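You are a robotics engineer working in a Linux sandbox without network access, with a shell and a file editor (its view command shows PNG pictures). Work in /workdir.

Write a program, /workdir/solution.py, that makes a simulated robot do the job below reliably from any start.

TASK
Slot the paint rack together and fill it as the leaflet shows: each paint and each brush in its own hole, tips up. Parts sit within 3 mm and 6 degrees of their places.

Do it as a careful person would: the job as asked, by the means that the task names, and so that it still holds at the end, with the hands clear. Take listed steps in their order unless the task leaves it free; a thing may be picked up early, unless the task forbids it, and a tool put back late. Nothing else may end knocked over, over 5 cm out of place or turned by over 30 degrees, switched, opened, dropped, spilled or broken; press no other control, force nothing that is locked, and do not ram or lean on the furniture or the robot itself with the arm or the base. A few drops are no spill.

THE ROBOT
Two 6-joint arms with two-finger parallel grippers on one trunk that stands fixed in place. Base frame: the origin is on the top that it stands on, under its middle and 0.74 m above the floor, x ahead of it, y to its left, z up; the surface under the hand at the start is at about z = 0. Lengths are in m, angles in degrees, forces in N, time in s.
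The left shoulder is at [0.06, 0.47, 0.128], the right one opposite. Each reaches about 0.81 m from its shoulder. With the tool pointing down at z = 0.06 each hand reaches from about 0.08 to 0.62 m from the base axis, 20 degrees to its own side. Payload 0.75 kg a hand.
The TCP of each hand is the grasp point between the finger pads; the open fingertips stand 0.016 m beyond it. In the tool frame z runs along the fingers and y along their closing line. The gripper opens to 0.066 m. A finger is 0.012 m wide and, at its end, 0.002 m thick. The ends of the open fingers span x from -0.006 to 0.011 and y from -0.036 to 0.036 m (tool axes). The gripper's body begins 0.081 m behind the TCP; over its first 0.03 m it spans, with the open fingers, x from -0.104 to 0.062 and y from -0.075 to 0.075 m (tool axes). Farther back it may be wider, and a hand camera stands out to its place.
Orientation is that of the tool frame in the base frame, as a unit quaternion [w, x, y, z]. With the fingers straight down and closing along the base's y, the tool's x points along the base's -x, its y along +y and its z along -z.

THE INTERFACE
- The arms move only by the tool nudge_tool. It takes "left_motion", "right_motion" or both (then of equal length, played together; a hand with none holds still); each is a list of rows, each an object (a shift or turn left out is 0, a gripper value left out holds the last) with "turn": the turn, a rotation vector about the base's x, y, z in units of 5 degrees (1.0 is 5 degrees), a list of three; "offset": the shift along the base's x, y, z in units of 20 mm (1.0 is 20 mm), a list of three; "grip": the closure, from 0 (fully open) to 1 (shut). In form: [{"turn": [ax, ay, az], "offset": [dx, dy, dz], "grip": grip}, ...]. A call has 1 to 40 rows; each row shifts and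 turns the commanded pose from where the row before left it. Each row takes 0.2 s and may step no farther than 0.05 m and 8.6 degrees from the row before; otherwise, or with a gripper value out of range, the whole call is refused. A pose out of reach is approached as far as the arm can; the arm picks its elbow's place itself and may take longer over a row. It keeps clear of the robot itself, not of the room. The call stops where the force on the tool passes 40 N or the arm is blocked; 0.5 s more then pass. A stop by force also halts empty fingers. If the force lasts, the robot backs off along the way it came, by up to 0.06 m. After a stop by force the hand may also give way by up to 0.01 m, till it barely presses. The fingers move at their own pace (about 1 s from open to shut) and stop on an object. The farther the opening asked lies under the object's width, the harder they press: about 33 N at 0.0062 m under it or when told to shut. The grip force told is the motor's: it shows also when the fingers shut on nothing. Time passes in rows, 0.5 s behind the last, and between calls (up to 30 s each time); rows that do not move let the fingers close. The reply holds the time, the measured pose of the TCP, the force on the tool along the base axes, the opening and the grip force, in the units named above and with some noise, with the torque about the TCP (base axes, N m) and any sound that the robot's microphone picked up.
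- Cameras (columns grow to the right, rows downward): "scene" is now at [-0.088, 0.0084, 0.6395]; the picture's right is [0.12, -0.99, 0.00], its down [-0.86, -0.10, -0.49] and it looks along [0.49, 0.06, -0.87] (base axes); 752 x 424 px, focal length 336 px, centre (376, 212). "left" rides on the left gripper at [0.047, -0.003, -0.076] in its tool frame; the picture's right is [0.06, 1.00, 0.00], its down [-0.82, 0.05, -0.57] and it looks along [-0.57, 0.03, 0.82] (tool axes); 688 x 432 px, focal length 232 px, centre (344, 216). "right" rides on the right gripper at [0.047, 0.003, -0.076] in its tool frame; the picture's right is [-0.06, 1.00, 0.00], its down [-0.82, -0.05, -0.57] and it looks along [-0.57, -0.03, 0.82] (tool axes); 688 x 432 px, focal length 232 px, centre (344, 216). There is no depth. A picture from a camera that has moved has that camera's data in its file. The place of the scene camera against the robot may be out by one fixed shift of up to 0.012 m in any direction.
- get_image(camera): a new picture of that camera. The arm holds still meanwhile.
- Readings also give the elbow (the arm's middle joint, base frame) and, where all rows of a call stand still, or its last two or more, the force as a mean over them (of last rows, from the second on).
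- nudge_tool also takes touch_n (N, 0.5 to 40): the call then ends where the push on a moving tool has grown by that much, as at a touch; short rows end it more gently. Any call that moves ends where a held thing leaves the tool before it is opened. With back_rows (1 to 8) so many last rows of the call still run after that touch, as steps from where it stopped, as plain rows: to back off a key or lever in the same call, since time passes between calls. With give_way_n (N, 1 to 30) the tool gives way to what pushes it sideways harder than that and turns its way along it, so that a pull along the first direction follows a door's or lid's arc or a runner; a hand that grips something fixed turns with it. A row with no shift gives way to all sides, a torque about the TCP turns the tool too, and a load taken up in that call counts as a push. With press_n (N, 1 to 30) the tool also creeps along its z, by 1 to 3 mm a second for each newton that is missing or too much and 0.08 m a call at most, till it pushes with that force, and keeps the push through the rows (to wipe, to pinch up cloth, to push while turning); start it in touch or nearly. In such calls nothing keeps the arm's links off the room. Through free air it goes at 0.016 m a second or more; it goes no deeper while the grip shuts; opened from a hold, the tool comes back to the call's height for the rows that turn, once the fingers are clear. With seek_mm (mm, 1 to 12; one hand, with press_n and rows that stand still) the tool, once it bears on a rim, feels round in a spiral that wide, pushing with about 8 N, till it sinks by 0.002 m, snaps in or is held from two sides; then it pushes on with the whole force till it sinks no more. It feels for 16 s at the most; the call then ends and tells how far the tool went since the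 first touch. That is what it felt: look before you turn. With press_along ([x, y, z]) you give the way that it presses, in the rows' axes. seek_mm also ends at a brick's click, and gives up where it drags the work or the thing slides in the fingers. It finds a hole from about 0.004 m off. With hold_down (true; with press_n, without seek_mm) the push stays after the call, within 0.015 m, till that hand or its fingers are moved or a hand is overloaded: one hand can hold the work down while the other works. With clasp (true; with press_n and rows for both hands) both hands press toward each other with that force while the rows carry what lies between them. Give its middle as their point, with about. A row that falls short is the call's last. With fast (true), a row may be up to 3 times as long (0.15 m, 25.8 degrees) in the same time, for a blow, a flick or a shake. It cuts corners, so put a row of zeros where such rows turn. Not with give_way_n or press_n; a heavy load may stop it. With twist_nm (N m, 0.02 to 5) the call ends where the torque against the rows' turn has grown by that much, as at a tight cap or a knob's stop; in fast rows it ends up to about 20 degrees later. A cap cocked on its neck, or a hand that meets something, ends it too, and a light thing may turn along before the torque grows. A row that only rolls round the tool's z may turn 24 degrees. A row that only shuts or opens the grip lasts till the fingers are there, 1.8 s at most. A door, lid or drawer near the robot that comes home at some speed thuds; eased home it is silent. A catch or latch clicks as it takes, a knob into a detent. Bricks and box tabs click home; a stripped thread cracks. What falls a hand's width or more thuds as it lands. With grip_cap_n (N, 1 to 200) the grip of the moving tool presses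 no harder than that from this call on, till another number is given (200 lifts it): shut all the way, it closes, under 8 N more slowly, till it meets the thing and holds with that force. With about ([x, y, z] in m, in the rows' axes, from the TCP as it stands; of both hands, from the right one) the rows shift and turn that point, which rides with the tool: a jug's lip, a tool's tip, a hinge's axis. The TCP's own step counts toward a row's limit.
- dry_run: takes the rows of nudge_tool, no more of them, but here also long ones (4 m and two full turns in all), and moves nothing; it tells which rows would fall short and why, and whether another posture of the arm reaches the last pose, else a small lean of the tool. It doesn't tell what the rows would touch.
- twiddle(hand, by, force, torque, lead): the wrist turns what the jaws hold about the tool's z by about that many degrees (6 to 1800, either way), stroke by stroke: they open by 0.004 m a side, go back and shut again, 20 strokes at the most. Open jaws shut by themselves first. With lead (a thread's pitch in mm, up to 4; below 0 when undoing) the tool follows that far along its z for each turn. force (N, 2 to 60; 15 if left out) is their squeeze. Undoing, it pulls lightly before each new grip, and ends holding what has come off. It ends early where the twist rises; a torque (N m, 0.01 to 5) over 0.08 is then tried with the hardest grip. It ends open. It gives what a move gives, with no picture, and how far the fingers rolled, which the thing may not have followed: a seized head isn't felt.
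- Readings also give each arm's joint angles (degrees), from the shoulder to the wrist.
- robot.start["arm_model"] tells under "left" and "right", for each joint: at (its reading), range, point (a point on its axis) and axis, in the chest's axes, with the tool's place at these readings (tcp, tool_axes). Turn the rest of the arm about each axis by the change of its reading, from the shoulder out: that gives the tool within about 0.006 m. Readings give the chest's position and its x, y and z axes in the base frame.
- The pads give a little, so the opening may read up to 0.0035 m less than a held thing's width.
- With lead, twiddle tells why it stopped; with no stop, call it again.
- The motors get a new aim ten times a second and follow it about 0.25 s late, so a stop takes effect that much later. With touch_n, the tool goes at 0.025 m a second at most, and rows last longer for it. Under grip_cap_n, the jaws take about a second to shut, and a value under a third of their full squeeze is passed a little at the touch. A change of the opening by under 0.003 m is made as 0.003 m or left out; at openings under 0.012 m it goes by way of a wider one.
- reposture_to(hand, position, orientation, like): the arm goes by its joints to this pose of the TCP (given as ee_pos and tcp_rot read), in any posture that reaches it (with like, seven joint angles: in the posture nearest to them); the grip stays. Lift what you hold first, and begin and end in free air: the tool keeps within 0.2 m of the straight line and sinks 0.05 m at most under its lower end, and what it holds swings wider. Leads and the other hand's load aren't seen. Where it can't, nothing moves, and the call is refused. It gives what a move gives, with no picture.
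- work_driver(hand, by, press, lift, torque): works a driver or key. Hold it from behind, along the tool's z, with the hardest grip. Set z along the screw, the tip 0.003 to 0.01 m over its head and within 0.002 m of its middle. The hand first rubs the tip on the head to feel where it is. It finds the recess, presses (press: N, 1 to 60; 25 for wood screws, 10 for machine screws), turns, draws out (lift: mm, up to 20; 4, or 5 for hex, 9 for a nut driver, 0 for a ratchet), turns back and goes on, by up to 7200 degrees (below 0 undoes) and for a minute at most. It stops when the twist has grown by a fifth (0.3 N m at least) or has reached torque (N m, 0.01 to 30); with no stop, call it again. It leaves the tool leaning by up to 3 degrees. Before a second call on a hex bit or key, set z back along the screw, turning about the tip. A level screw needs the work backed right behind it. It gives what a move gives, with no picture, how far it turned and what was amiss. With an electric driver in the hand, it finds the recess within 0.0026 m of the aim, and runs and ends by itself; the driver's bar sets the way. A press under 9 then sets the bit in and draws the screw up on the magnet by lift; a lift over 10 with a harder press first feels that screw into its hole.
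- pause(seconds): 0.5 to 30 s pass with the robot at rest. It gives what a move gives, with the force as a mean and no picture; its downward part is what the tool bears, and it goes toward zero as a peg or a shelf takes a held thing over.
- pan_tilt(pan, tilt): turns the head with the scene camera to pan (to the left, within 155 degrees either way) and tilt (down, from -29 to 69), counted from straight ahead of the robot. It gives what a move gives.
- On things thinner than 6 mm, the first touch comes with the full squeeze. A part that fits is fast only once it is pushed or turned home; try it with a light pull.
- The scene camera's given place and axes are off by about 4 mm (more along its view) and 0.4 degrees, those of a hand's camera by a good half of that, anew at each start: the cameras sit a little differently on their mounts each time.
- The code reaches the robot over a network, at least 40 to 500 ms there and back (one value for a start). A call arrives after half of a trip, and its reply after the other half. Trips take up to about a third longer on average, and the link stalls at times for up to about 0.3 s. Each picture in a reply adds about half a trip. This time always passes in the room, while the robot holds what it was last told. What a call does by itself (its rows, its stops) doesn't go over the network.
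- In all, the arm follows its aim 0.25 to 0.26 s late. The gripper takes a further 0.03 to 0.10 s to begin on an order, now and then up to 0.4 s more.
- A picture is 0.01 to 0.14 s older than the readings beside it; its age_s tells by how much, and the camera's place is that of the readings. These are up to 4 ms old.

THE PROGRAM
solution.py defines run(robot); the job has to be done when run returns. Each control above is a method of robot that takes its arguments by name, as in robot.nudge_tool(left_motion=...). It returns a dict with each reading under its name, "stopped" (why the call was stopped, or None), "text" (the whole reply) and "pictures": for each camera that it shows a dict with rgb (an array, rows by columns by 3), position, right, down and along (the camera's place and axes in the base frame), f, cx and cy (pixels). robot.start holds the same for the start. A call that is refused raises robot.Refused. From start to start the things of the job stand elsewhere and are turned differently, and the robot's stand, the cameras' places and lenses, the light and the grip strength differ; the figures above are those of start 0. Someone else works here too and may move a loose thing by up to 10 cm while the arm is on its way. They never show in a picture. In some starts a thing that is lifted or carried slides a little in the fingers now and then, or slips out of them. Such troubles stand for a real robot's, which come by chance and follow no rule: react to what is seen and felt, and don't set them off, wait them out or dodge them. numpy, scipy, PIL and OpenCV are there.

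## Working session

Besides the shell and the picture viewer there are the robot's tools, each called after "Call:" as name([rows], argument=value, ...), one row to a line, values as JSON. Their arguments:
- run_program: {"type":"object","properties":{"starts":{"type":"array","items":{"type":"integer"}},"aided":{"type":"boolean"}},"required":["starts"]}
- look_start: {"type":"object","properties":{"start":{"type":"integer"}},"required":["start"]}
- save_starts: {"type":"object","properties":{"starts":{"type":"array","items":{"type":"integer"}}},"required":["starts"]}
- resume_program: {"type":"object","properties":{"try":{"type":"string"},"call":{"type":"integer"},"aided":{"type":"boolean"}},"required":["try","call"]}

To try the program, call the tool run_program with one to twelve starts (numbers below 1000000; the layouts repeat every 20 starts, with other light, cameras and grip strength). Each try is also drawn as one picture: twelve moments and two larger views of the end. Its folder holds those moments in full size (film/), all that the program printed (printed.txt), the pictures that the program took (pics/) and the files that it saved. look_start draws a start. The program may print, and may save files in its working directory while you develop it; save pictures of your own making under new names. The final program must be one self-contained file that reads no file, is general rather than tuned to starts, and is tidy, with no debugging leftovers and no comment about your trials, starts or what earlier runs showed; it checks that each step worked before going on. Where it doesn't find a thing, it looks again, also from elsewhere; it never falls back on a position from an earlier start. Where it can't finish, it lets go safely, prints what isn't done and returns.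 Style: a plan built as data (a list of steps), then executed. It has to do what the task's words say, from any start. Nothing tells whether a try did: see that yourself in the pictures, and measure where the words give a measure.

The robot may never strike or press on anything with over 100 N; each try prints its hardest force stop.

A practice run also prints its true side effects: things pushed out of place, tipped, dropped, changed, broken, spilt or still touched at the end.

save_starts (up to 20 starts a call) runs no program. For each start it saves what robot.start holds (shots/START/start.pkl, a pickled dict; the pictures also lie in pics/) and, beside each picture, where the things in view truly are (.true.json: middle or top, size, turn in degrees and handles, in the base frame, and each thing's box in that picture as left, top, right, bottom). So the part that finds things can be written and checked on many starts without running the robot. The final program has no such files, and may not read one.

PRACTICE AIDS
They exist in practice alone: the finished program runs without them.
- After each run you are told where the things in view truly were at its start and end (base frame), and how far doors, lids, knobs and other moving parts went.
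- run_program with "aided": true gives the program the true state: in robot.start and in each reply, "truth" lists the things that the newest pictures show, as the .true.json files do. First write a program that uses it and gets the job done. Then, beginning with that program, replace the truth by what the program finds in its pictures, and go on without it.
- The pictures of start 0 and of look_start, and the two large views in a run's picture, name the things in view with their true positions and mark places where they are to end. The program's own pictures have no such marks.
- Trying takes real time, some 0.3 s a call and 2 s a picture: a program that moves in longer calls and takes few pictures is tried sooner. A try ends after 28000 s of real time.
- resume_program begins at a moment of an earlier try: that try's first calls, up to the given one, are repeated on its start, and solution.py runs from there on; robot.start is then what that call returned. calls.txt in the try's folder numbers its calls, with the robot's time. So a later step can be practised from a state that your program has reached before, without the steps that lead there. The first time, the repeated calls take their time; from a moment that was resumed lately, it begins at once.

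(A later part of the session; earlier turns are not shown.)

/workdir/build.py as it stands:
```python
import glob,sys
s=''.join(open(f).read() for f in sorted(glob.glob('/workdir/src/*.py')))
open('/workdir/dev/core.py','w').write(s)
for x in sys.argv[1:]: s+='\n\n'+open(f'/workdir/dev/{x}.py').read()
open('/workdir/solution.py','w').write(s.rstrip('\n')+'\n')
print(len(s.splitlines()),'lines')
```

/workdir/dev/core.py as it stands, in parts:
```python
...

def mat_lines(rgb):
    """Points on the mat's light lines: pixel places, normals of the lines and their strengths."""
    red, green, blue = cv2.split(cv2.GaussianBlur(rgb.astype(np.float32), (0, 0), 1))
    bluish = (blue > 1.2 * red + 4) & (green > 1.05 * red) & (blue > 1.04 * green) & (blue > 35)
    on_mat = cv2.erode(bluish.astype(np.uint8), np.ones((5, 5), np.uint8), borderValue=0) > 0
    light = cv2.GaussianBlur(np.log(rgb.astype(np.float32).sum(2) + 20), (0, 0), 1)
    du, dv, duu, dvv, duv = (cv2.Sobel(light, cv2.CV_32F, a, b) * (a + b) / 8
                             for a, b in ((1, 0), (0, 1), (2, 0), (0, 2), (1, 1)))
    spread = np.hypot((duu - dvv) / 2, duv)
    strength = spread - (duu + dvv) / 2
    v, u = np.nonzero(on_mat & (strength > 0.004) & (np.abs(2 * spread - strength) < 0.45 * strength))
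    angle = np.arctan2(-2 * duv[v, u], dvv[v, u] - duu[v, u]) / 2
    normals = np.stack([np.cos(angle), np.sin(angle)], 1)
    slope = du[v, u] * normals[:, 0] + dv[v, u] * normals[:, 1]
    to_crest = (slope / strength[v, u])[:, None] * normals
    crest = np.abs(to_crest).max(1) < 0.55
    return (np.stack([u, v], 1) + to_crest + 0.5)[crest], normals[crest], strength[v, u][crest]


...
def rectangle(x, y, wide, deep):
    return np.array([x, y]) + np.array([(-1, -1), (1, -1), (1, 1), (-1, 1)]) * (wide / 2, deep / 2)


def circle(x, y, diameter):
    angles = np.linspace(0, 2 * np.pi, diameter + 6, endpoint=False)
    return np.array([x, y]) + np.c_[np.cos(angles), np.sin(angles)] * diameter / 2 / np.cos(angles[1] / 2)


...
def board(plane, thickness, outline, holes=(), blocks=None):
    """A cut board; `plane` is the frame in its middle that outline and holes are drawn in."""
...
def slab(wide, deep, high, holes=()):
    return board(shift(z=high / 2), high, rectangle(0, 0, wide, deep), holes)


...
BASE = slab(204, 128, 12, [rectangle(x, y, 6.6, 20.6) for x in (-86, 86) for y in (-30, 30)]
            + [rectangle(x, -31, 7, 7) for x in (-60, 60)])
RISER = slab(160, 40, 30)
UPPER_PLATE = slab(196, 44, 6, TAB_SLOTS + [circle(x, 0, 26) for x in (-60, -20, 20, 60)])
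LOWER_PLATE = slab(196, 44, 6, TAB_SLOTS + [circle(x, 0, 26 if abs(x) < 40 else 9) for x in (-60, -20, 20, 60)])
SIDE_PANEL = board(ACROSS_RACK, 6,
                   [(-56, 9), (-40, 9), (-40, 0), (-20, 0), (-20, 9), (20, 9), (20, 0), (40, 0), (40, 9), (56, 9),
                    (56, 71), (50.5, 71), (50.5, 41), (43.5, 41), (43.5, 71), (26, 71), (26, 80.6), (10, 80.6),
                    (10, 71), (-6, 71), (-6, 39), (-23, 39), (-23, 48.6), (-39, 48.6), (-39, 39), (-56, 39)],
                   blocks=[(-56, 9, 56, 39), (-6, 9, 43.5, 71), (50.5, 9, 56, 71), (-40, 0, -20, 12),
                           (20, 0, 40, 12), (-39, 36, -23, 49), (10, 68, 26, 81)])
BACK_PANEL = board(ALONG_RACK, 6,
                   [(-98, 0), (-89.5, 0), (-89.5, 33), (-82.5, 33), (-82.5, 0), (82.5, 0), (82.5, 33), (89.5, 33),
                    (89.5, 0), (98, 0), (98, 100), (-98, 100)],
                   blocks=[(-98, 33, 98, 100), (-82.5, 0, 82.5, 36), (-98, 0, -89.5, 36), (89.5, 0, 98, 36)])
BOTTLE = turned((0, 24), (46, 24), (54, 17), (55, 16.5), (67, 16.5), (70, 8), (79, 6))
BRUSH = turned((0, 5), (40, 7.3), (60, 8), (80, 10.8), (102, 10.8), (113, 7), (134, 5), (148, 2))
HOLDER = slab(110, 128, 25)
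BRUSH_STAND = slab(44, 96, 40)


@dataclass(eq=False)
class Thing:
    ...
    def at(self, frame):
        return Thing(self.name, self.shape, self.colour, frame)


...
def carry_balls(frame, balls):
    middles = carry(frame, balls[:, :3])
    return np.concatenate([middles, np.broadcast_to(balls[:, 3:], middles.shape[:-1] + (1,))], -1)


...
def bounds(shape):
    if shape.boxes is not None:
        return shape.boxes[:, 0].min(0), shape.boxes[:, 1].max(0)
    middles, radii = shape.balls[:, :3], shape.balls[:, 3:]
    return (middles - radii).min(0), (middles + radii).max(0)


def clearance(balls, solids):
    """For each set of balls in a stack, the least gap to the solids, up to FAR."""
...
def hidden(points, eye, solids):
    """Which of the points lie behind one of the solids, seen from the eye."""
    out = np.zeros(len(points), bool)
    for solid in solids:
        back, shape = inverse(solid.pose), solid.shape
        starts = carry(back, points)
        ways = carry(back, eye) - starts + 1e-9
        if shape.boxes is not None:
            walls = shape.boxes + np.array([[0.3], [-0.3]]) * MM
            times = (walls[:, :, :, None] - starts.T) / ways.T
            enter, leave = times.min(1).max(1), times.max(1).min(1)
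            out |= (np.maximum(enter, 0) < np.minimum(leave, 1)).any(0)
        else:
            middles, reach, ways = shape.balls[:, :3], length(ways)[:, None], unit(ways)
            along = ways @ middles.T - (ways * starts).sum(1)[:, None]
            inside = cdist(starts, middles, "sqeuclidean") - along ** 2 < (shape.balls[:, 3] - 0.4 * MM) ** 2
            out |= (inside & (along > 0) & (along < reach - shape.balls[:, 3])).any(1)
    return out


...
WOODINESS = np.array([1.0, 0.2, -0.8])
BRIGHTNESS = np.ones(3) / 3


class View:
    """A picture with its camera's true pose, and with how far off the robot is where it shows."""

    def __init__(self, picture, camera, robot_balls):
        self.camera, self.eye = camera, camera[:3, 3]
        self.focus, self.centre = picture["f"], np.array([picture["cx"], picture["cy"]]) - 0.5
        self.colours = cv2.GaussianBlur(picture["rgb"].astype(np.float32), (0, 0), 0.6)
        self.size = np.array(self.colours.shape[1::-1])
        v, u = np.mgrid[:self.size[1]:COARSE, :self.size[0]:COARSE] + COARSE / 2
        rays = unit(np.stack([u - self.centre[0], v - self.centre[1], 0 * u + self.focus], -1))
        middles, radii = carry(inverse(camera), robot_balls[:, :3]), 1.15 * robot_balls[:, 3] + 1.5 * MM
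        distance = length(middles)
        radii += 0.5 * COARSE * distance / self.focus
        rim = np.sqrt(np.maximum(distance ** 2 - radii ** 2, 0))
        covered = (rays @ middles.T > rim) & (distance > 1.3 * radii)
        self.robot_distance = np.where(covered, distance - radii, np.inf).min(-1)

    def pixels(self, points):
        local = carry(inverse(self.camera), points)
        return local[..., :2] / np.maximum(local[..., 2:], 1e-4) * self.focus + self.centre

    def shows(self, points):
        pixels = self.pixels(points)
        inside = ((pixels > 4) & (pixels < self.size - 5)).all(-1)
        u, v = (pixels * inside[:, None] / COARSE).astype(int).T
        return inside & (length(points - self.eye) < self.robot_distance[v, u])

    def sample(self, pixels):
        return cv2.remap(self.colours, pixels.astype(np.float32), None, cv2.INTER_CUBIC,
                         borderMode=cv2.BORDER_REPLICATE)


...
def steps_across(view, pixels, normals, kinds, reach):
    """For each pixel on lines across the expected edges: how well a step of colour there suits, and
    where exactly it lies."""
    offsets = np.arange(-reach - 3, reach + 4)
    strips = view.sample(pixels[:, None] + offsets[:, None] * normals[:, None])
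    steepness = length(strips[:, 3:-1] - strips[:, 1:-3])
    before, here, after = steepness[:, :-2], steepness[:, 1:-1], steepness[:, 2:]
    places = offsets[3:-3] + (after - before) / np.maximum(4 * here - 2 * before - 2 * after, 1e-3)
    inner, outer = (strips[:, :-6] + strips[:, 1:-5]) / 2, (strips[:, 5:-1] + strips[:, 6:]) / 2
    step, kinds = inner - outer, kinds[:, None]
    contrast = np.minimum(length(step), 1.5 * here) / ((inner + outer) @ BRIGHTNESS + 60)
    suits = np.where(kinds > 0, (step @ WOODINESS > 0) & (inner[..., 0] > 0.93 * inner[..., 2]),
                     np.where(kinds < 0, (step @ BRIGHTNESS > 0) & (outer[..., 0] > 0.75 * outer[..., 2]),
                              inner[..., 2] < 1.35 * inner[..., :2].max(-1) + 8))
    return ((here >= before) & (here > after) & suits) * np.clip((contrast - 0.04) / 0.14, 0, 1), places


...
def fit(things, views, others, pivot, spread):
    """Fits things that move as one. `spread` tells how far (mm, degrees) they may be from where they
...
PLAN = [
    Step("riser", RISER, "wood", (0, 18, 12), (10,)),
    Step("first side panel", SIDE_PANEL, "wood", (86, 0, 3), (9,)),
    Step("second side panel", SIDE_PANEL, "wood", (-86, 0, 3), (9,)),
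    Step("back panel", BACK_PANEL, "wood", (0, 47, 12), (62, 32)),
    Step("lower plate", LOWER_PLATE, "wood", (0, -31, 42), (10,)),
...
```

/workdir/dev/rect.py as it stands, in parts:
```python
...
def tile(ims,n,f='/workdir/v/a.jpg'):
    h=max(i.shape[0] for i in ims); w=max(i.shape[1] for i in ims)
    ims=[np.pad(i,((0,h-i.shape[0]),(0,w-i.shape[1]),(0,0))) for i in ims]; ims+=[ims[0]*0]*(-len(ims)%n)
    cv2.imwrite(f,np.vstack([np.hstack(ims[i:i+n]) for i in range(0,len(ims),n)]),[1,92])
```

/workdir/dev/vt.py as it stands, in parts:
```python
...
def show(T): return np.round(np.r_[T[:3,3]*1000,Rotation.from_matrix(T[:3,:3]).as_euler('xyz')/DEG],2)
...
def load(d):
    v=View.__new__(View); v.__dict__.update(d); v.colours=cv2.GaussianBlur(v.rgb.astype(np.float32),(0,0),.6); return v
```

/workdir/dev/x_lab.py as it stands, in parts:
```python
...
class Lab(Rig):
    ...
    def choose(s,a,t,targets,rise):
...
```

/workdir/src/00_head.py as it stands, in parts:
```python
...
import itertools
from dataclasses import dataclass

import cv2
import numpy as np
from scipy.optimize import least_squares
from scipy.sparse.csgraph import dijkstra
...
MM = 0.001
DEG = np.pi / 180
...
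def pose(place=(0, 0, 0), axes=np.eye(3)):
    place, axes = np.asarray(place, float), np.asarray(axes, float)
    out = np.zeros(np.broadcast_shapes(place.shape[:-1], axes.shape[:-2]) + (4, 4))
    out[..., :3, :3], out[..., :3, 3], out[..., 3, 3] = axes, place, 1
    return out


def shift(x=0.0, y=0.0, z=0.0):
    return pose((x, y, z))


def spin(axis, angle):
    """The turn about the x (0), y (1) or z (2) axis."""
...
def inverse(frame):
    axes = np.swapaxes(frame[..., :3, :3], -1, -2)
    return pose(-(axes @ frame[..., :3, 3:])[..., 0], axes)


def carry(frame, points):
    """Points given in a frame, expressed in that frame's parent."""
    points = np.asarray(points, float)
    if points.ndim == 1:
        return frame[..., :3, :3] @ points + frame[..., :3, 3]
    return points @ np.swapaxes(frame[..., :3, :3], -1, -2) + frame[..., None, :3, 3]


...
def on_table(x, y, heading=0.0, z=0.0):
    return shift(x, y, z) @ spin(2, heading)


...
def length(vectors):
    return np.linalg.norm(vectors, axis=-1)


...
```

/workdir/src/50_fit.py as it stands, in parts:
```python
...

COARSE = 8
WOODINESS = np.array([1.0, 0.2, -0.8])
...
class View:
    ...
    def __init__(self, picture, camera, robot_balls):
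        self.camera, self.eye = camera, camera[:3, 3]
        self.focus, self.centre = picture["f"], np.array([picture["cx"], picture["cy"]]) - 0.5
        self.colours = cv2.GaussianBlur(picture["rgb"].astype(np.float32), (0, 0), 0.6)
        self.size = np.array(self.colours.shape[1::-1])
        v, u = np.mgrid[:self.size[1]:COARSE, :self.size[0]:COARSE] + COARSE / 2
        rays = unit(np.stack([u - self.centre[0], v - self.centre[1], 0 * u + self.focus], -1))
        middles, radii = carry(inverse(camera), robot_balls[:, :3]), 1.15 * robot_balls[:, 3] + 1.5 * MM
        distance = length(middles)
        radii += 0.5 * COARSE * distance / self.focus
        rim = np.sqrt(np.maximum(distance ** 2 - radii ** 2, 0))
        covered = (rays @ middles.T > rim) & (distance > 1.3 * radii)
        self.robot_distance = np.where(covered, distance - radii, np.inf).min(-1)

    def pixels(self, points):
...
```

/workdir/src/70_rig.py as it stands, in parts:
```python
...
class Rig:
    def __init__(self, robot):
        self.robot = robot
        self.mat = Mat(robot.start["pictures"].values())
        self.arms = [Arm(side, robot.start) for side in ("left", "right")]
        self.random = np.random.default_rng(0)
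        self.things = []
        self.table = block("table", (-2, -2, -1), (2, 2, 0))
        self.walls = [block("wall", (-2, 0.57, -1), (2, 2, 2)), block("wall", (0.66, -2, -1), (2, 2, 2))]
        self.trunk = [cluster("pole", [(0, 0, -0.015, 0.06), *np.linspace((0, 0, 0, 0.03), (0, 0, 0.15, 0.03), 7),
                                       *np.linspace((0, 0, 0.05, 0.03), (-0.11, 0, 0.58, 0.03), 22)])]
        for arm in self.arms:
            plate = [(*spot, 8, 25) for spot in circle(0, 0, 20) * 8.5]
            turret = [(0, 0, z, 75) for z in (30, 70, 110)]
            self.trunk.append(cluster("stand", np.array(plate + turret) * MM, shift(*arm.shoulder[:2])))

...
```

View /workdir/v/a.jpg

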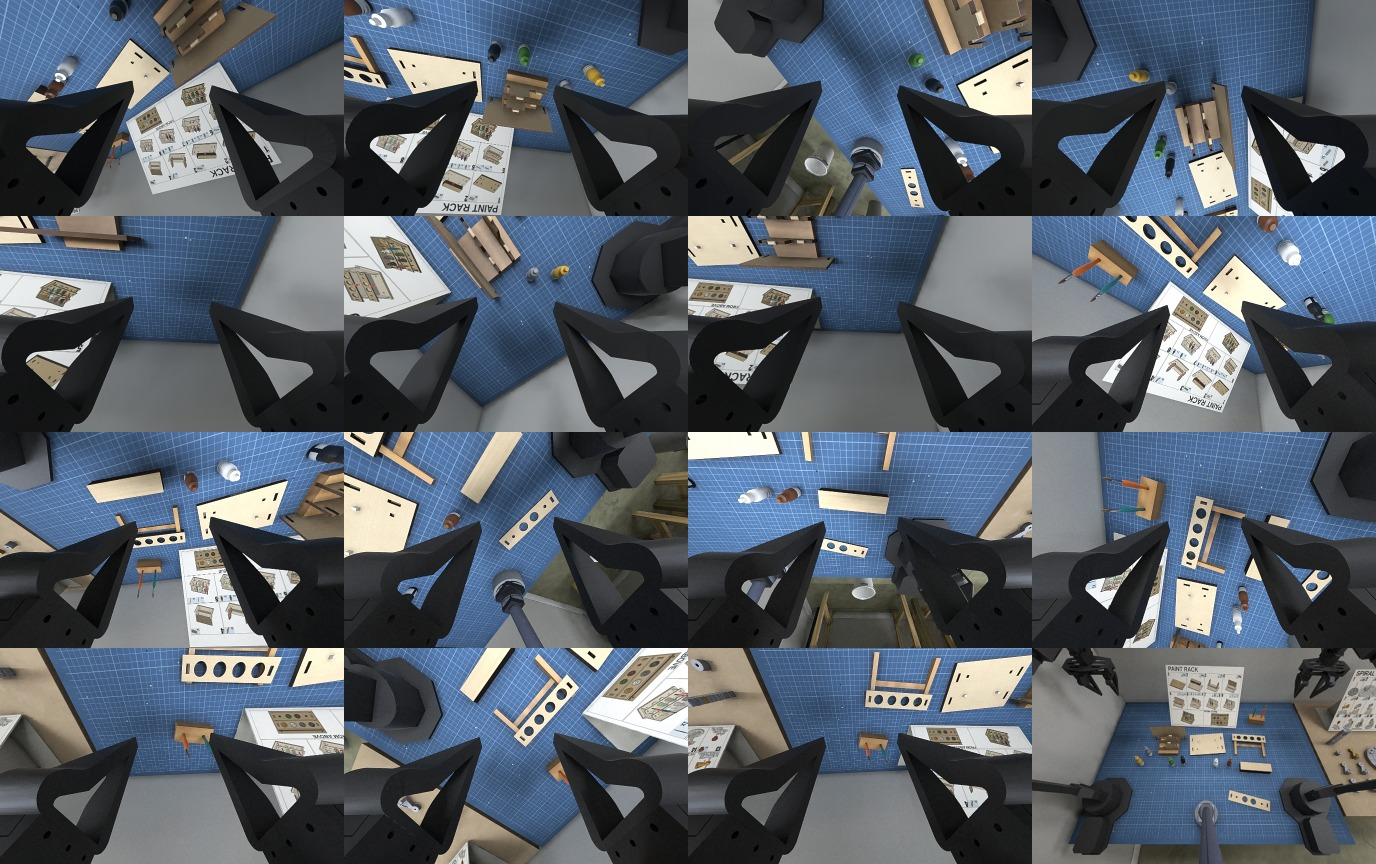

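```bash
cd /workdir && python3 - <<'E'
s=open('/workdir/src/30_kit.py').read()
s=s.replace('''BRUSH_STAND = slab(44, 96, 40)
''','''BRUSH_STAND = slab(44, 96, 40)
LEAFLET = board(spin(0, 63 * DEG), 1, rectangle(0, 148.5, 420, 297))
LEAFLET.boxes = np.array([[(-210, z / 2, z), (210, 195, z + 15)] for z in range(0, 265, 15)]) * MM
''')
open('/workdir/src/30_kit.py','w').write(s)
s=open('/workdir/src/50_fit.py').read()
s=s.replace('''BRIGHTNESS = np.ones(3) / 3
''','''BRIGHTNESS = np.ones(3) / 3
PALETTE = {
    "mat": [(69, 93, 124), (36, 53, 76), (115, 138, 165)],
    "wood": [(228, 209, 172), (135, 120, 96), (165, 128, 88)],
    "black": [(27, 30, 35)], "grey": [(90, 94, 101)], "white": [(200, 199, 196)],
    "yellow": [(150, 122, 48)], "brown": [(80, 51, 38)], "green": [(57, 96, 47)],
    "orange": [(150, 72, 38)], "teal": [(34, 84, 86)],
}


def tints(colours):
    """Brightness and hue, each in units of how much it varies on one thing."""
    return np.log(np.add(colours, 10.0)) @ np.array([[0.8, 12, 0], [0.8, -12, -10], [0.8, 0, 10]])
''')
s=s.replace('''        self.robot_distance = np.where(covered, distance - radii, np.inf).min(-1)
''','''        self.robot_distance = np.where(covered, distance - radii, np.inf).min(-1)
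        self.layers = {}

    @cached_property
    def tints(self):
        """The pixels' tints, with the camera's cast and the light's strength taken out by the mat's colour."""
        on_mat = self.colours[bluish(self.colours)]
        return tints(self.colours * (PALETTE["mat"][0] / np.median(on_mat, 0) if len(on_mat) > 3000 else 1))

    @cached_property
    def labels(self):
        """For each pixel, the number of the nearest colour in the palette."""
        flat = self.tints.reshape(-1, 3)
        misfits = [cdist(tints(shades), flat).min(0) for shades in PALETTE.values()]
        return np.argmin(misfits, 0).astype(np.int8).reshape(self.colours.shape[:2])
''')
s=s.replace('''    def sample(self''','''    def read(self, image, points):
        u, v = np.clip(self.pixels(points) + 0.5, 0, self.size - 1).astype(int).T
        return image[v, u]

    def sample(self''')
s=s.replace('''    suits = np.where(kinds > 0, (step @ WOODINESS > 0) & (inner[..., 0] > 0.93 * inner[..., 2]),
                     np.where(kinds < 0, (step @ BRIGHTNESS > 0) & (outer[..., 0] > 0.75 * outer[..., 2]),
                              inner[..., 2] < 1.35 * inner[..., :2].max(-1) + 8))
''','''    light_face = (inner[..., 0] > 0.9 * inner[..., 2]) * np.where(
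        step @ WOODINESS > 0, 1, 0.5 * (inner @ BRIGHTNESS > 0.5 * (outer @ BRIGHTNESS)))
    cut_edge = (step @ BRIGHTNESS > 0) & (outer[..., 0] > 0.75 * outer[..., 2])
    round_side = inner[..., 2] < 1.22 * inner[..., :2].max(-1) + 8
    suits = np.choose(kinds + 1, [cut_edge, round_side, light_face])
''')
open('/workdir/src/50_fit.py','w').write(s)
s=open('/workdir/src/10_mat.py').read()
s=s.replace('''def mat_lines(''','''def bluish(colours):
    red, green, blue = cv2.split(colours)
    return (blue > 1.2 * red + 4) & (green > 1.05 * red) & (blue > 1.04 * green) & (blue > 35)


def mat_lines(''').replace('''    red, green, blue = cv2.split(cv2.GaussianBlur(rgb.astype(np.float32), (0, 0), 1))
    bluish = (blue > 1.2 * red + 4) & (green > 1.05 * red) & (blue > 1.04 * green) & (blue > 35)
    on_mat = cv2.erode(bluish.astype(np.uint8), np.ones((5, 5), np.uint8), borderValue=0) > 0
''','''    blue = bluish(cv2.GaussianBlur(rgb.astype(np.float32), (0, 0), 1))
    on_mat = cv2.erode(blue.astype(np.uint8), np.ones((5, 5), np.uint8), borderValue=0) > 0
''')
open('/workdir/src/10_mat.py','w').write(s)
s=open('/workdir/src/00_head.py').read()
s=s.replace('import dataclass\n','import dataclass\nfrom functools import cached_property\n').replace('import least_squares','import least_squares, linear_sum_assignment')
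open('/workdir/src/00_head.py','w').write(s)
E
cat > src/60_find.py <<'E'
# ------------------------------------------------------------------------------------------------
# Finding: where the views agree on a thing's colour, its outline is tried
# ------------------------------------------------------------------------------------------------

CELL = 3 * MM
MAP_X, MAP_Y = np.arange(-0.16, 0.78, CELL), np.arange(-0.7, 0.66, CELL)
UPRIGHT = np.eye(4)

# How each shape may rest on the table, and at which heights (mm) its colour then shows.
PLATE_STANCES = [(shift(z=z * MM), (z + 5,)) for z in (0, 7, 14)]
STANCES = {
    LEAFLET: [(UPRIGHT, (5,))],
    BASE: [(UPRIGHT, (11,))],
    HOLDER: [(UPRIGHT, (24,))],
    BRUSH_STAND: [(UPRIGHT, (19, 38))],
    RISER: [(UPRIGHT, (29,))],
    UPPER_PLATE: PLATE_STANCES,
    LOWER_PLATE: PLATE_STANCES,
    SIDE_PANEL: [(shift(z=3 * MM) @ spin(1, turn * DEG), (5,)) for turn in (90, -90)],
    BACK_PANEL: [(shift(z=3 * MM) @ spin(0, 90 * DEG), (5,))],
    BOTTLE: [(UPRIGHT, (38, 60)), (shift(z=12 * MM) @ spin(1, 90 * DEG), (12,))],
    BRUSH: [(shift(z=2.5 * MM) @ spin(1, 88 * DEG), (5,))],
}


def colour_map(views, colour, height):
    """For each cell of a level layer, the share of the views that show that colour there."""
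    votes, voters = np.zeros((2, len(MAP_X), len(MAP_Y)), np.float32)
    for view in views:
        if height not in view.layers:
            points = np.stack(np.meshgrid(MAP_X, MAP_Y, height * MM, indexing="ij"), -1).reshape(-1, 3)
            steep = length(points - view.eye) < 2.2 * (view.eye[2] - height * MM)
            labels = np.where(view.shows(points) & steep, view.read(view.labels, points), np.int8(-1))
            view.layers[height] = labels.reshape(votes.shape)
        votes += view.layers[height] == list(PALETTE).index(colour)
        voters += view.layers[height] >= 0
    return votes / (voters + 0.2)


def likely_poses(thing, views, stance, heights):
    """Poses, the best first, in which the thing would cover its colour and not be ringed by it."""
    posed = thing.at(pose(-carry(stance, np.mean(bounds(thing.shape), 0)) * (1, 1, 0)) @ stance)
    cells = int(length(np.subtract(*bounds(thing.shape))) / 2 / CELL) + 5
    offsets = np.arange(-cells, cells + 1) * CELL
    any_way_round = thing.shape.profile is not None and stance is UPRIGHT
    headings = np.zeros(1) if any_way_round else np.arange(0, 360, 6)
    scores = np.zeros((len(headings), len(MAP_X), len(MAP_Y)), np.float32)
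    for height in heights:
        probes = np.stack(np.meshgrid(offsets, offsets, height * MM, 0, indexing="ij"), -1)[:, :, 0]
        gaps = clearance(probes, [posed])
        inside, ring = gaps < 0, (gaps > 3 * MM) & (gaps < 12 * MM)
        pattern = (inside / inside.sum() - 0.8 * ring / ring.sum()) / len(heights)
        layer = colour_map(views, thing.colour, height)
        for score, heading in zip(scores, headings):
            turn = cv2.getRotationMatrix2D((cells, cells), float(heading), 1)
            score += cv2.filter2D(layer, -1, cv2.warpAffine(pattern, turn, pattern.shape), borderType=0)
    best = scores.max(0)
    peaks = np.argwhere((best == cv2.dilate(best, np.ones((11, 11)))) & (best > 0.17))
    return [(best[i, j], on_table(MAP_X[i], MAP_Y[j], headings[scores[:, i, j].argmax()] * DEG) @ posed.pose)
            for i, j in sorted(peaks, key=lambda peak: -best[tuple(peak)])]


def refine(thing, views, others, scale=1.0):
    """Fits a resting thing from a rough pose, as far as it is free to lie otherwise."""
    pivot = thing.pose @ pose(np.mean(bounds(thing.shape), 0))
    if thing.shape in (UPPER_PLATE, LOWER_PLATE):
        spread = (3, 3, 2, 6, 2.5, 2)
    elif thing.shape in (SIDE_PANEL, BACK_PANEL, BRUSH) and thing.pose[2, 2] > 0.7:
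        pivot, spread = thing.pose, (1, 1, 0.3, 1, 1, 0.5)
    else:
        pivot, spread = pose(pivot[:3, 3]), (3, 3, 0.2, 0.2, 0.2, 2)
    found = fit([thing], views, others, pivot, np.multiply(spread, scale))
    return found.change @ thing.pose, found


def lookalikes(thing):
    """What else a rough outline of the thing could be."""
    twin = {UPPER_PLATE: LOWER_PLATE, LOWER_PLATE: UPPER_PLATE}.get(thing.shape)
    turns = {BASE: (180,), HOLDER: (90,)}.get(thing.shape, ())
    return ([Thing("twin", twin, pose=thing.pose)] if twin else []) + [
        thing.at(thing.pose @ spin(2, turn * DEG)) for turn in turns]


def best_pose(thing, rough_poses, views, others, least_match):
    """The rough pose, refined, that the pictures bear out best; None if they bear out none."""
    best, most = None, 0
    for score, rough in rough_poses:
        close = thing.at(refine(thing.at(rough), views, others, 2)[0])
        results = [(*refine(each, views, others), each.shape) for each in [close] + lookalikes(close)]
        frame, found, shape = max(results, key=lambda result: result[1].match)
        merit = found.match * np.sqrt(score)
        if shape is thing.shape and found.match > least_match and found.edges > 40 and merit > most:
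            best, most = frame, merit
    return best


def search(thing, views, others):
    """Looks for a thing lying about on the table."""
    rough_poses = []
    for stance, heights in STANCES[thing.shape]:
        rough_poses += [(score, frame) for score, frame in likely_poses(thing, views, stance, heights)
                        if not any(covers(other, thing.at(frame)) for other in others)][:4]
    return best_pose(thing, rough_poses, views, others, 0.5)


def covers(known, thing):
    """Whether a good part of the thing would lie in the known one."""
    balls = carry_balls(thing.pose, thing.shape.balls)
    return (clearance(balls[:, None], [known]) < -2 * MM).mean() > 0.3


def tint_of(bottle, views, others):
    points = carry(bottle.pose, np.outer((30, 36, 42, 58), Z) * MM)
    seen = [view.read(view.tints, points)[view.shows(points) & ~hidden(points, view.eye, others)] for view in views]
    return np.median(np.vstack(seen + [tints(PALETTE[bottle.colour])]), 0)


def sort_by_colour(bottles, views, solids):
    """Shares out the poses found among the bottles so that the colours agree best."""
    seen = [tint_of(bottle, views, [solid for solid in solids if solid is not bottle]) for bottle in bottles]
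    misfits = cdist(tints([PALETTE[bottle.colour][0] for bottle in bottles]), seen, "sqeuclidean")
    poses = [bottles[i].pose for i in linear_sum_assignment(misfits)[1]]
    for bottle, frame in zip(bottles, poses):
        bottle.pose = frame


E
sed -i 's/v.colours=cv2.GaussianBlur(v.rgb.astype(np.float32),(0,0),.6); return v/v.colours=cv2.GaussianBlur(v.rgb.astype(np.float32),(0,0),.6); v.layers={}; return v/' dev/vt.py
python3 build.py
cat > t2.py <<'E'
from dev.vt import *
import core
L,T=pickle.load(open('runs/016_start7/survey.pkl','rb')); V=[load(l) for l in L]
pal=np.array([c[0] for c in PALETTE.values()],float)
ims=[sum(colour_map(V,c,h)[...,None]*pal[i] for i,c in enumerate(PALETTE))[::-1,::-1,::-1].astype(np.uint8) for h in (5,24,38,60)]
ims+=[cv2.resize(pal[V[i].labels][...,::-1].astype(np.uint8),(454,290),interpolation=0) for i in (3,9)]
tile(ims,3)
known=[]
for n,sh,c in [('leaflet',LEAFLET,'white'),('base',BASE,'wood'),('holder',HOLDER,'wood'),('stand',BRUSH_STAND,'wood')]+[(p.name,p.shape,p.colour) for p in PLAN]:
    t=Thing(n,sh,c); t0=time.time(); out=[]
    for st,h in STANCES[sh]:
        for sc,F in [x for x in likely_poses(t,V,st,h) if not any(covers(o,t.at(x[1])) for o in known)][:3]:
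            F2,f=refine(t.at(F),V,known,2); out.append((round(float(sc),2),round(f.match,2),*show(F2)[[0,1,5]].round().astype(int)))
    t1=time.time(); t.pose=search(t,V,known); print(n,round(time.time()-t1,1),None if t.pose is None else show(t.pose).round(1),out)
    if t.pose is not None: known.append(t)
E
python3 t2.py | tr -s ' '
```

```text
1422 linesTraceback (most recent call last):
  File "/workdir/t2.py", line 13, in <module>
    F2,f=refine(t.at(F),V,known,2); out.append((round(float(sc),2),round(f.match,2),*show(F2)[[0,1,5]].round().astype(int)))
         ~~~~~~^^^^^^^^^^^^^^^^^^^
  File "/workdir/dev/core.py", line 857, in refine
    found = fit([thing], views, others, pivot, np.multiply(spread, scale))
  File "/workdir/dev/core.py", line 769, in fit
    evidence = edge_evidence(moved, views, others, change @ pivot, spread * (searched or 1), 45 if searched else 3)
  File "/workdir/dev/core.py", line 734, in edge_evidence
    suits, places = map(np.vstack, zip(*(steps_across(*line[1:], reach) for line in lines)))
                                   ~~~^^^^^^^^^^^^^^^^^^^^^^^^^^^^^^^^^^^^^^^^^^^^^^^^^^^^^
  File "/workdir/dev/core.py", line 734, in <genexpr>
    suits, places = map(np.vstack, zip(*(steps_across(*line[1:], reach) for line in lines)))
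                                         ~~~~~~~~~~~~^^^^^^^^^^^^^^^^^^
  File "/workdir/dev/core.py", line 712, in steps_across
    return ((here >= before) & (here > after) & suits) * np.clip((contrast - 0.04) / 0.14, 0, 1), places
            ~~~~~~~~~~~~~~~~~~~~~~~~~~~~~~~~~~^~~~~~~
TypeError: ufunc 'bitwise_and' not supported for the input types, and the inputs could not be safely coerced to any supported types according to the casting rule ''safe''
```

View /workdir/v/a.jpg

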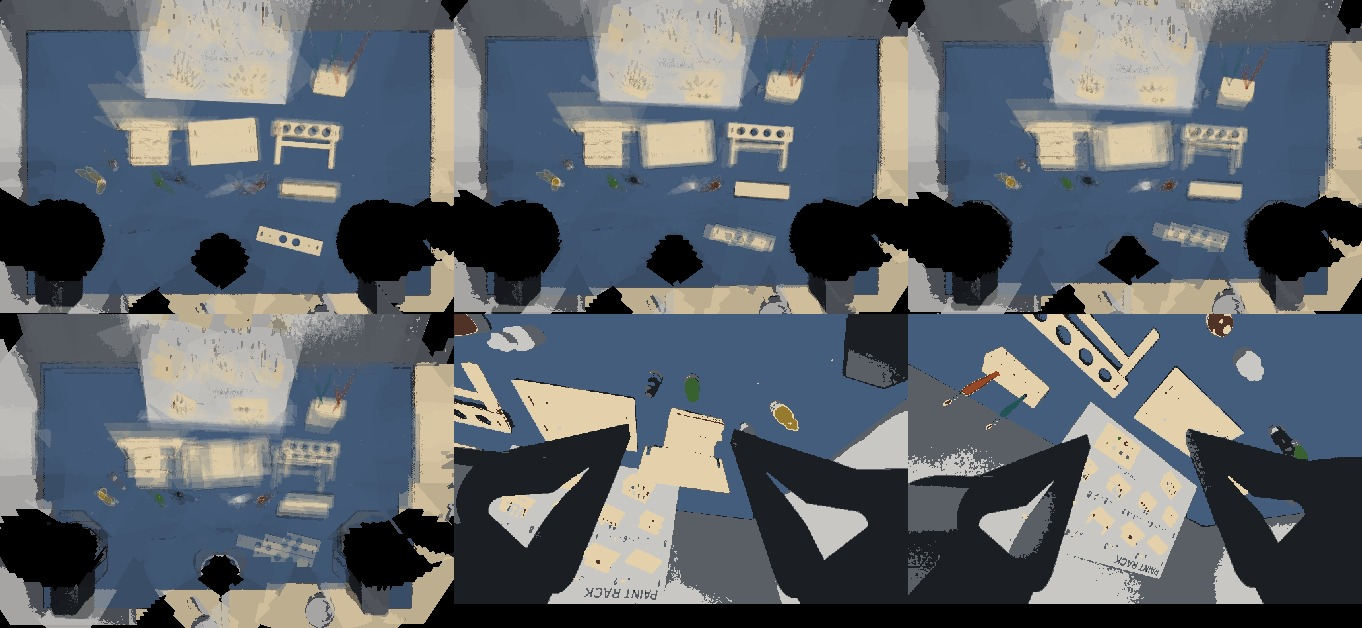

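```bash
cd /workdir && python3 - <<'E'
s=open('/workdir/src/50_fit.py').read()
s=s.replace('((here >= before) & (here > after) & suits) * np.clip','(here >= before) * (here > after) * suits * np.clip')
s=s.replace('''    "black": [(27, 30, 35)], "grey": [(90, 94, 101)], "white": [(200, 199, 196)],
''','''    "black": [(27, 30, 35), (21, 26, 36)],
    "grey": [(90, 94, 101), (64, 71, 86)],
    "white": [(200, 199, 196), (150, 158, 174)],
''')
s=s.replace('''        middles, radii = carry(inverse(camera), robot_balls[:, :3]), 1.15 * robot_balls[:, 3] + 1.5 * MM
        distance = length(middles)
        radii += 0.5 * COARSE * distance / self.focus
''','''        middles = carry(inverse(camera), robot_balls[:, :3])
        distance, radii = length(middles), robot_balls[:, 3] + 3 * MM
''').replace('COARSE = 8','COARSE = 4')
s=s.replace('''        covered = (rays @ middles.T > rim) & (distance > 1.3 * radii)
        self.robot_distance = np.where(covered, distance - radii, np.inf).min(-1)
''','''        self.robot_distance = np.full(u.shape, np.inf, np.float32)
        for ball in np.argsort(-rim):
            if rim[ball] > 0.8 * radii[ball]:
                self.robot_distance[rays @ middles[ball] > rim[ball]] = rim[ball] - 5 * MM
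''')
open('/workdir/src/50_fit.py','w').write(s)
s=open('/workdir/src/70_rig.py').read()
s=s.replace('''[(*spot, 8, 25) for spot in circle(0, 0, 20) * 8.5]''','''[(*spot, 10, 14) for spot in circle(0, 0, 31) * 6]''').replace('(0, 0, z, 75) for z in (30, 70, 110)','(0, 0, z, 72) for z in (20, 50, 80, 110)').replace('(0, 0, -0.015, 0.06)','(0, 0, -0.035, 0.068)')
open('/workdir/src/70_rig.py','w').write(s)
E
sed -i 's/v.layers={}; return v/v.layers={}\n    if v.robot_distance.shape[0]<60: v.robot_distance=v.robot_distance.repeat(2,0).repeat(2,1)\n    return v/' dev/vt.py
python3 build.py; python3 t2.py | tr -s ' '; python3 - <<'E'
import json
for s in (9,16,19):
    print([t for c in('scene','left','right') for t in json.load(open(f'/workdir/shots/{s}/pics/000_{c}.true.json'))['things'] if 'leaf' in t['name']][:1])
E
```

```text
1425 lines
leaflet 0.9 None [(0.44, 0.04, 781, -41, 91), (0.42, 0.01, 780, 39, 90), (0.35, 0.18, 672, 69, 77)]
base 1.3 [353.9 -8.6 -0.2 0.2 0. -85.8] [(0.88, 0.91, 354, -9, 94), (0.56, 0.18, 394, 211, 0), (0.48, 0.36, 359, -79, 94)]
holder 1.1 [349.5 212.4 -0.1 -0.1 -0. 90.1] [(0.66, 0.7, 349, 212, 90), (0.6, 0.3, 234, -662, 87), (0.56, 0.21, 605, -664, 90)]
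stand 1.4 [ 519.4 -329.2 -0.3 0.1 -0.2 -9. ] [(0.7, 0.27, 205, -235, -4), (0.69, 0.2, 209, -293, -4), (0.65, 0.13, -138, -393, -1)]
riser 0.8 [ 209. -263.6 -0.4 0. 0.1 85.8] [(0.91, 0.99, 209, -264, 86), (0.55, 0.07, 585, -675, -3), (0.52, 0.1, 251, -690, 0)]
first side panel 1.6 None [(0.66, 0.19, -168, -384, -127), (0.6, 0.25, 632, -626, -55), (0.59, 0.17, 230, -633, 81), (0.64, 0.12, -118, -428, -158), (0.61, 0.24, 632, -702, 141), (0.61, 0.17, 234, -633, -45)]
second side panel 1.5 None [(0.66, 0.19, -168, -384, -127), (0.6, 0.25, 632, -626, -55), (0.59, 0.17, 230, -633, 81), (0.64, 0.12, -118, -428, -158), (0.61, 0.24, 632, -702, 141), (0.61, 0.17, 234, -633, -45)]
back panel 0.8 None [(0.55, 0.3, 278, -628, -1), (0.54, 0.12, 597, -605, -5), (0.53, 0.24, 591, -730, -180)]
lower plate 3.5 [ 58. -208.1 0. 0.4 0. 75.8] [(0.74, 0.97, 58, -208, 76), (0.57, 0.19, 592, -670, -5), (0.57, 0.89, 385, -259, -95), (0.67, 0.97, 58, -208, 76), (0.63, 0.88, 385, -259, 85), (0.56, 0.25, 582, -673, 0), (0.63, 0.89, 385, -259, -95), (0.59, 0.97, 58, -208, 76), (0.56, 0.28, 577, -671, 1)]
upper plate 3.4 [ 384.7 -259.1 13.8 -0.6 0. 85.5] [(0.57, 0.28, 592, -663, -3), (0.57, 0.96, 385, -259, -94), (0.54, 0.38, 260, -673, 0), (0.67, 0.81, 58, -208, 76), (0.63, 0.96, 385, -259, 86), (0.56, 0.31, 582, -673, 0), (0.63, 0.96, 385, -259, -94), (0.59, 0.81, 58, -208, 76), (0.56, 0.22, 576, -670, 2)]
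black paint 1.3 [238.1 122.1 0.4 -0.1 -0.1 -0. ] [(0.62, 0.77, 238, 122, 0), (0.44, 0.19, -52, 512, 0), (0.42, 0.24, -82, -426, 0), (0.63, 0.43, -122, -427, -22), (0.58, 0.33, -145, -463, 59), (0.58, 0.27, -126, 436, -151)]
grey paint 1.5 [289.2 319.1 0.2 0.2 -0.2 0. ] [(0.62, 0.82, 289, 319, 0), (0.56, 0.0, 770, 600, 0), (0.54, 0.09, -67, -304, 0), (0.66, 0.32, 284, 591, 2), (0.66, 0.34, 587, 593, 13), (0.65, 0.33, 546, 592, 31)]
white paint 1.7 [223. -52.3 0.7 0. -0.1 0. ] [(0.69, 0.85, 223, -52, 0), (0.55, 0.26, -115, 54, 0), (0.53, 0.05, 691, 642, 0), (0.66, 0.37, -103, -320, 6), (0.64, 0.13, -149, 450, 106), (0.63, 0.45, 478, -196, 89)]
yellow paint 0.8 [235.6 354.8 0.2 0.2 -0. 0. ] [(0.68, 0.85, 236, 355, 0), (0.31, 0.37, 228, 347, 46)]
brown paint 0.9 [ 224.6 -123.9 0.4 0. -0.2 0. ] [(0.7, 0.87, 225, -124, 0), (0.33, 0.39, 227, -128, -48)]
green paint 0.8 [229.9 183.6 0. -0.1 -0.2 0. ] [(0.79, 0.78, 230, 184, 0), (0.37, 0.27, 243, 192, 9)]
orange brush 0.7 None [(0.21, 0.19, 550, -373, -32)]
teal brush 0.7 None [(0.18, 0.21, 571, -331, -17)]
[{'name': 'leaflet', 'centre': [0.543, 0.026, 0.133], 'size': [0.42, 0.193, 0.265], 'yaw': -91.0, 'tilt': 0, 'foot_top_z': [0.0, 0.265], 'box': [208, 9, 399, 153]}]
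[{'name': 'leaflet', 'centre': [0.587, -0.013, 0.133], 'size': [0.42, 0.193, 0.265], 'yaw': -91.0, 'tilt': 0, 'foot_top_z': [0.0, 0.265], 'box': [331, 0, 542, 131]}]
[{'name': 'leaflet', 'centre': [0.577, -0.016, 0.133], 'size': [0.42, 0.193, 0.265], 'yaw': -95.0, 'tilt': 0, 'foot_top_z': [0.0, 0.265], 'box': [319, 0, 503, 136]}]
```

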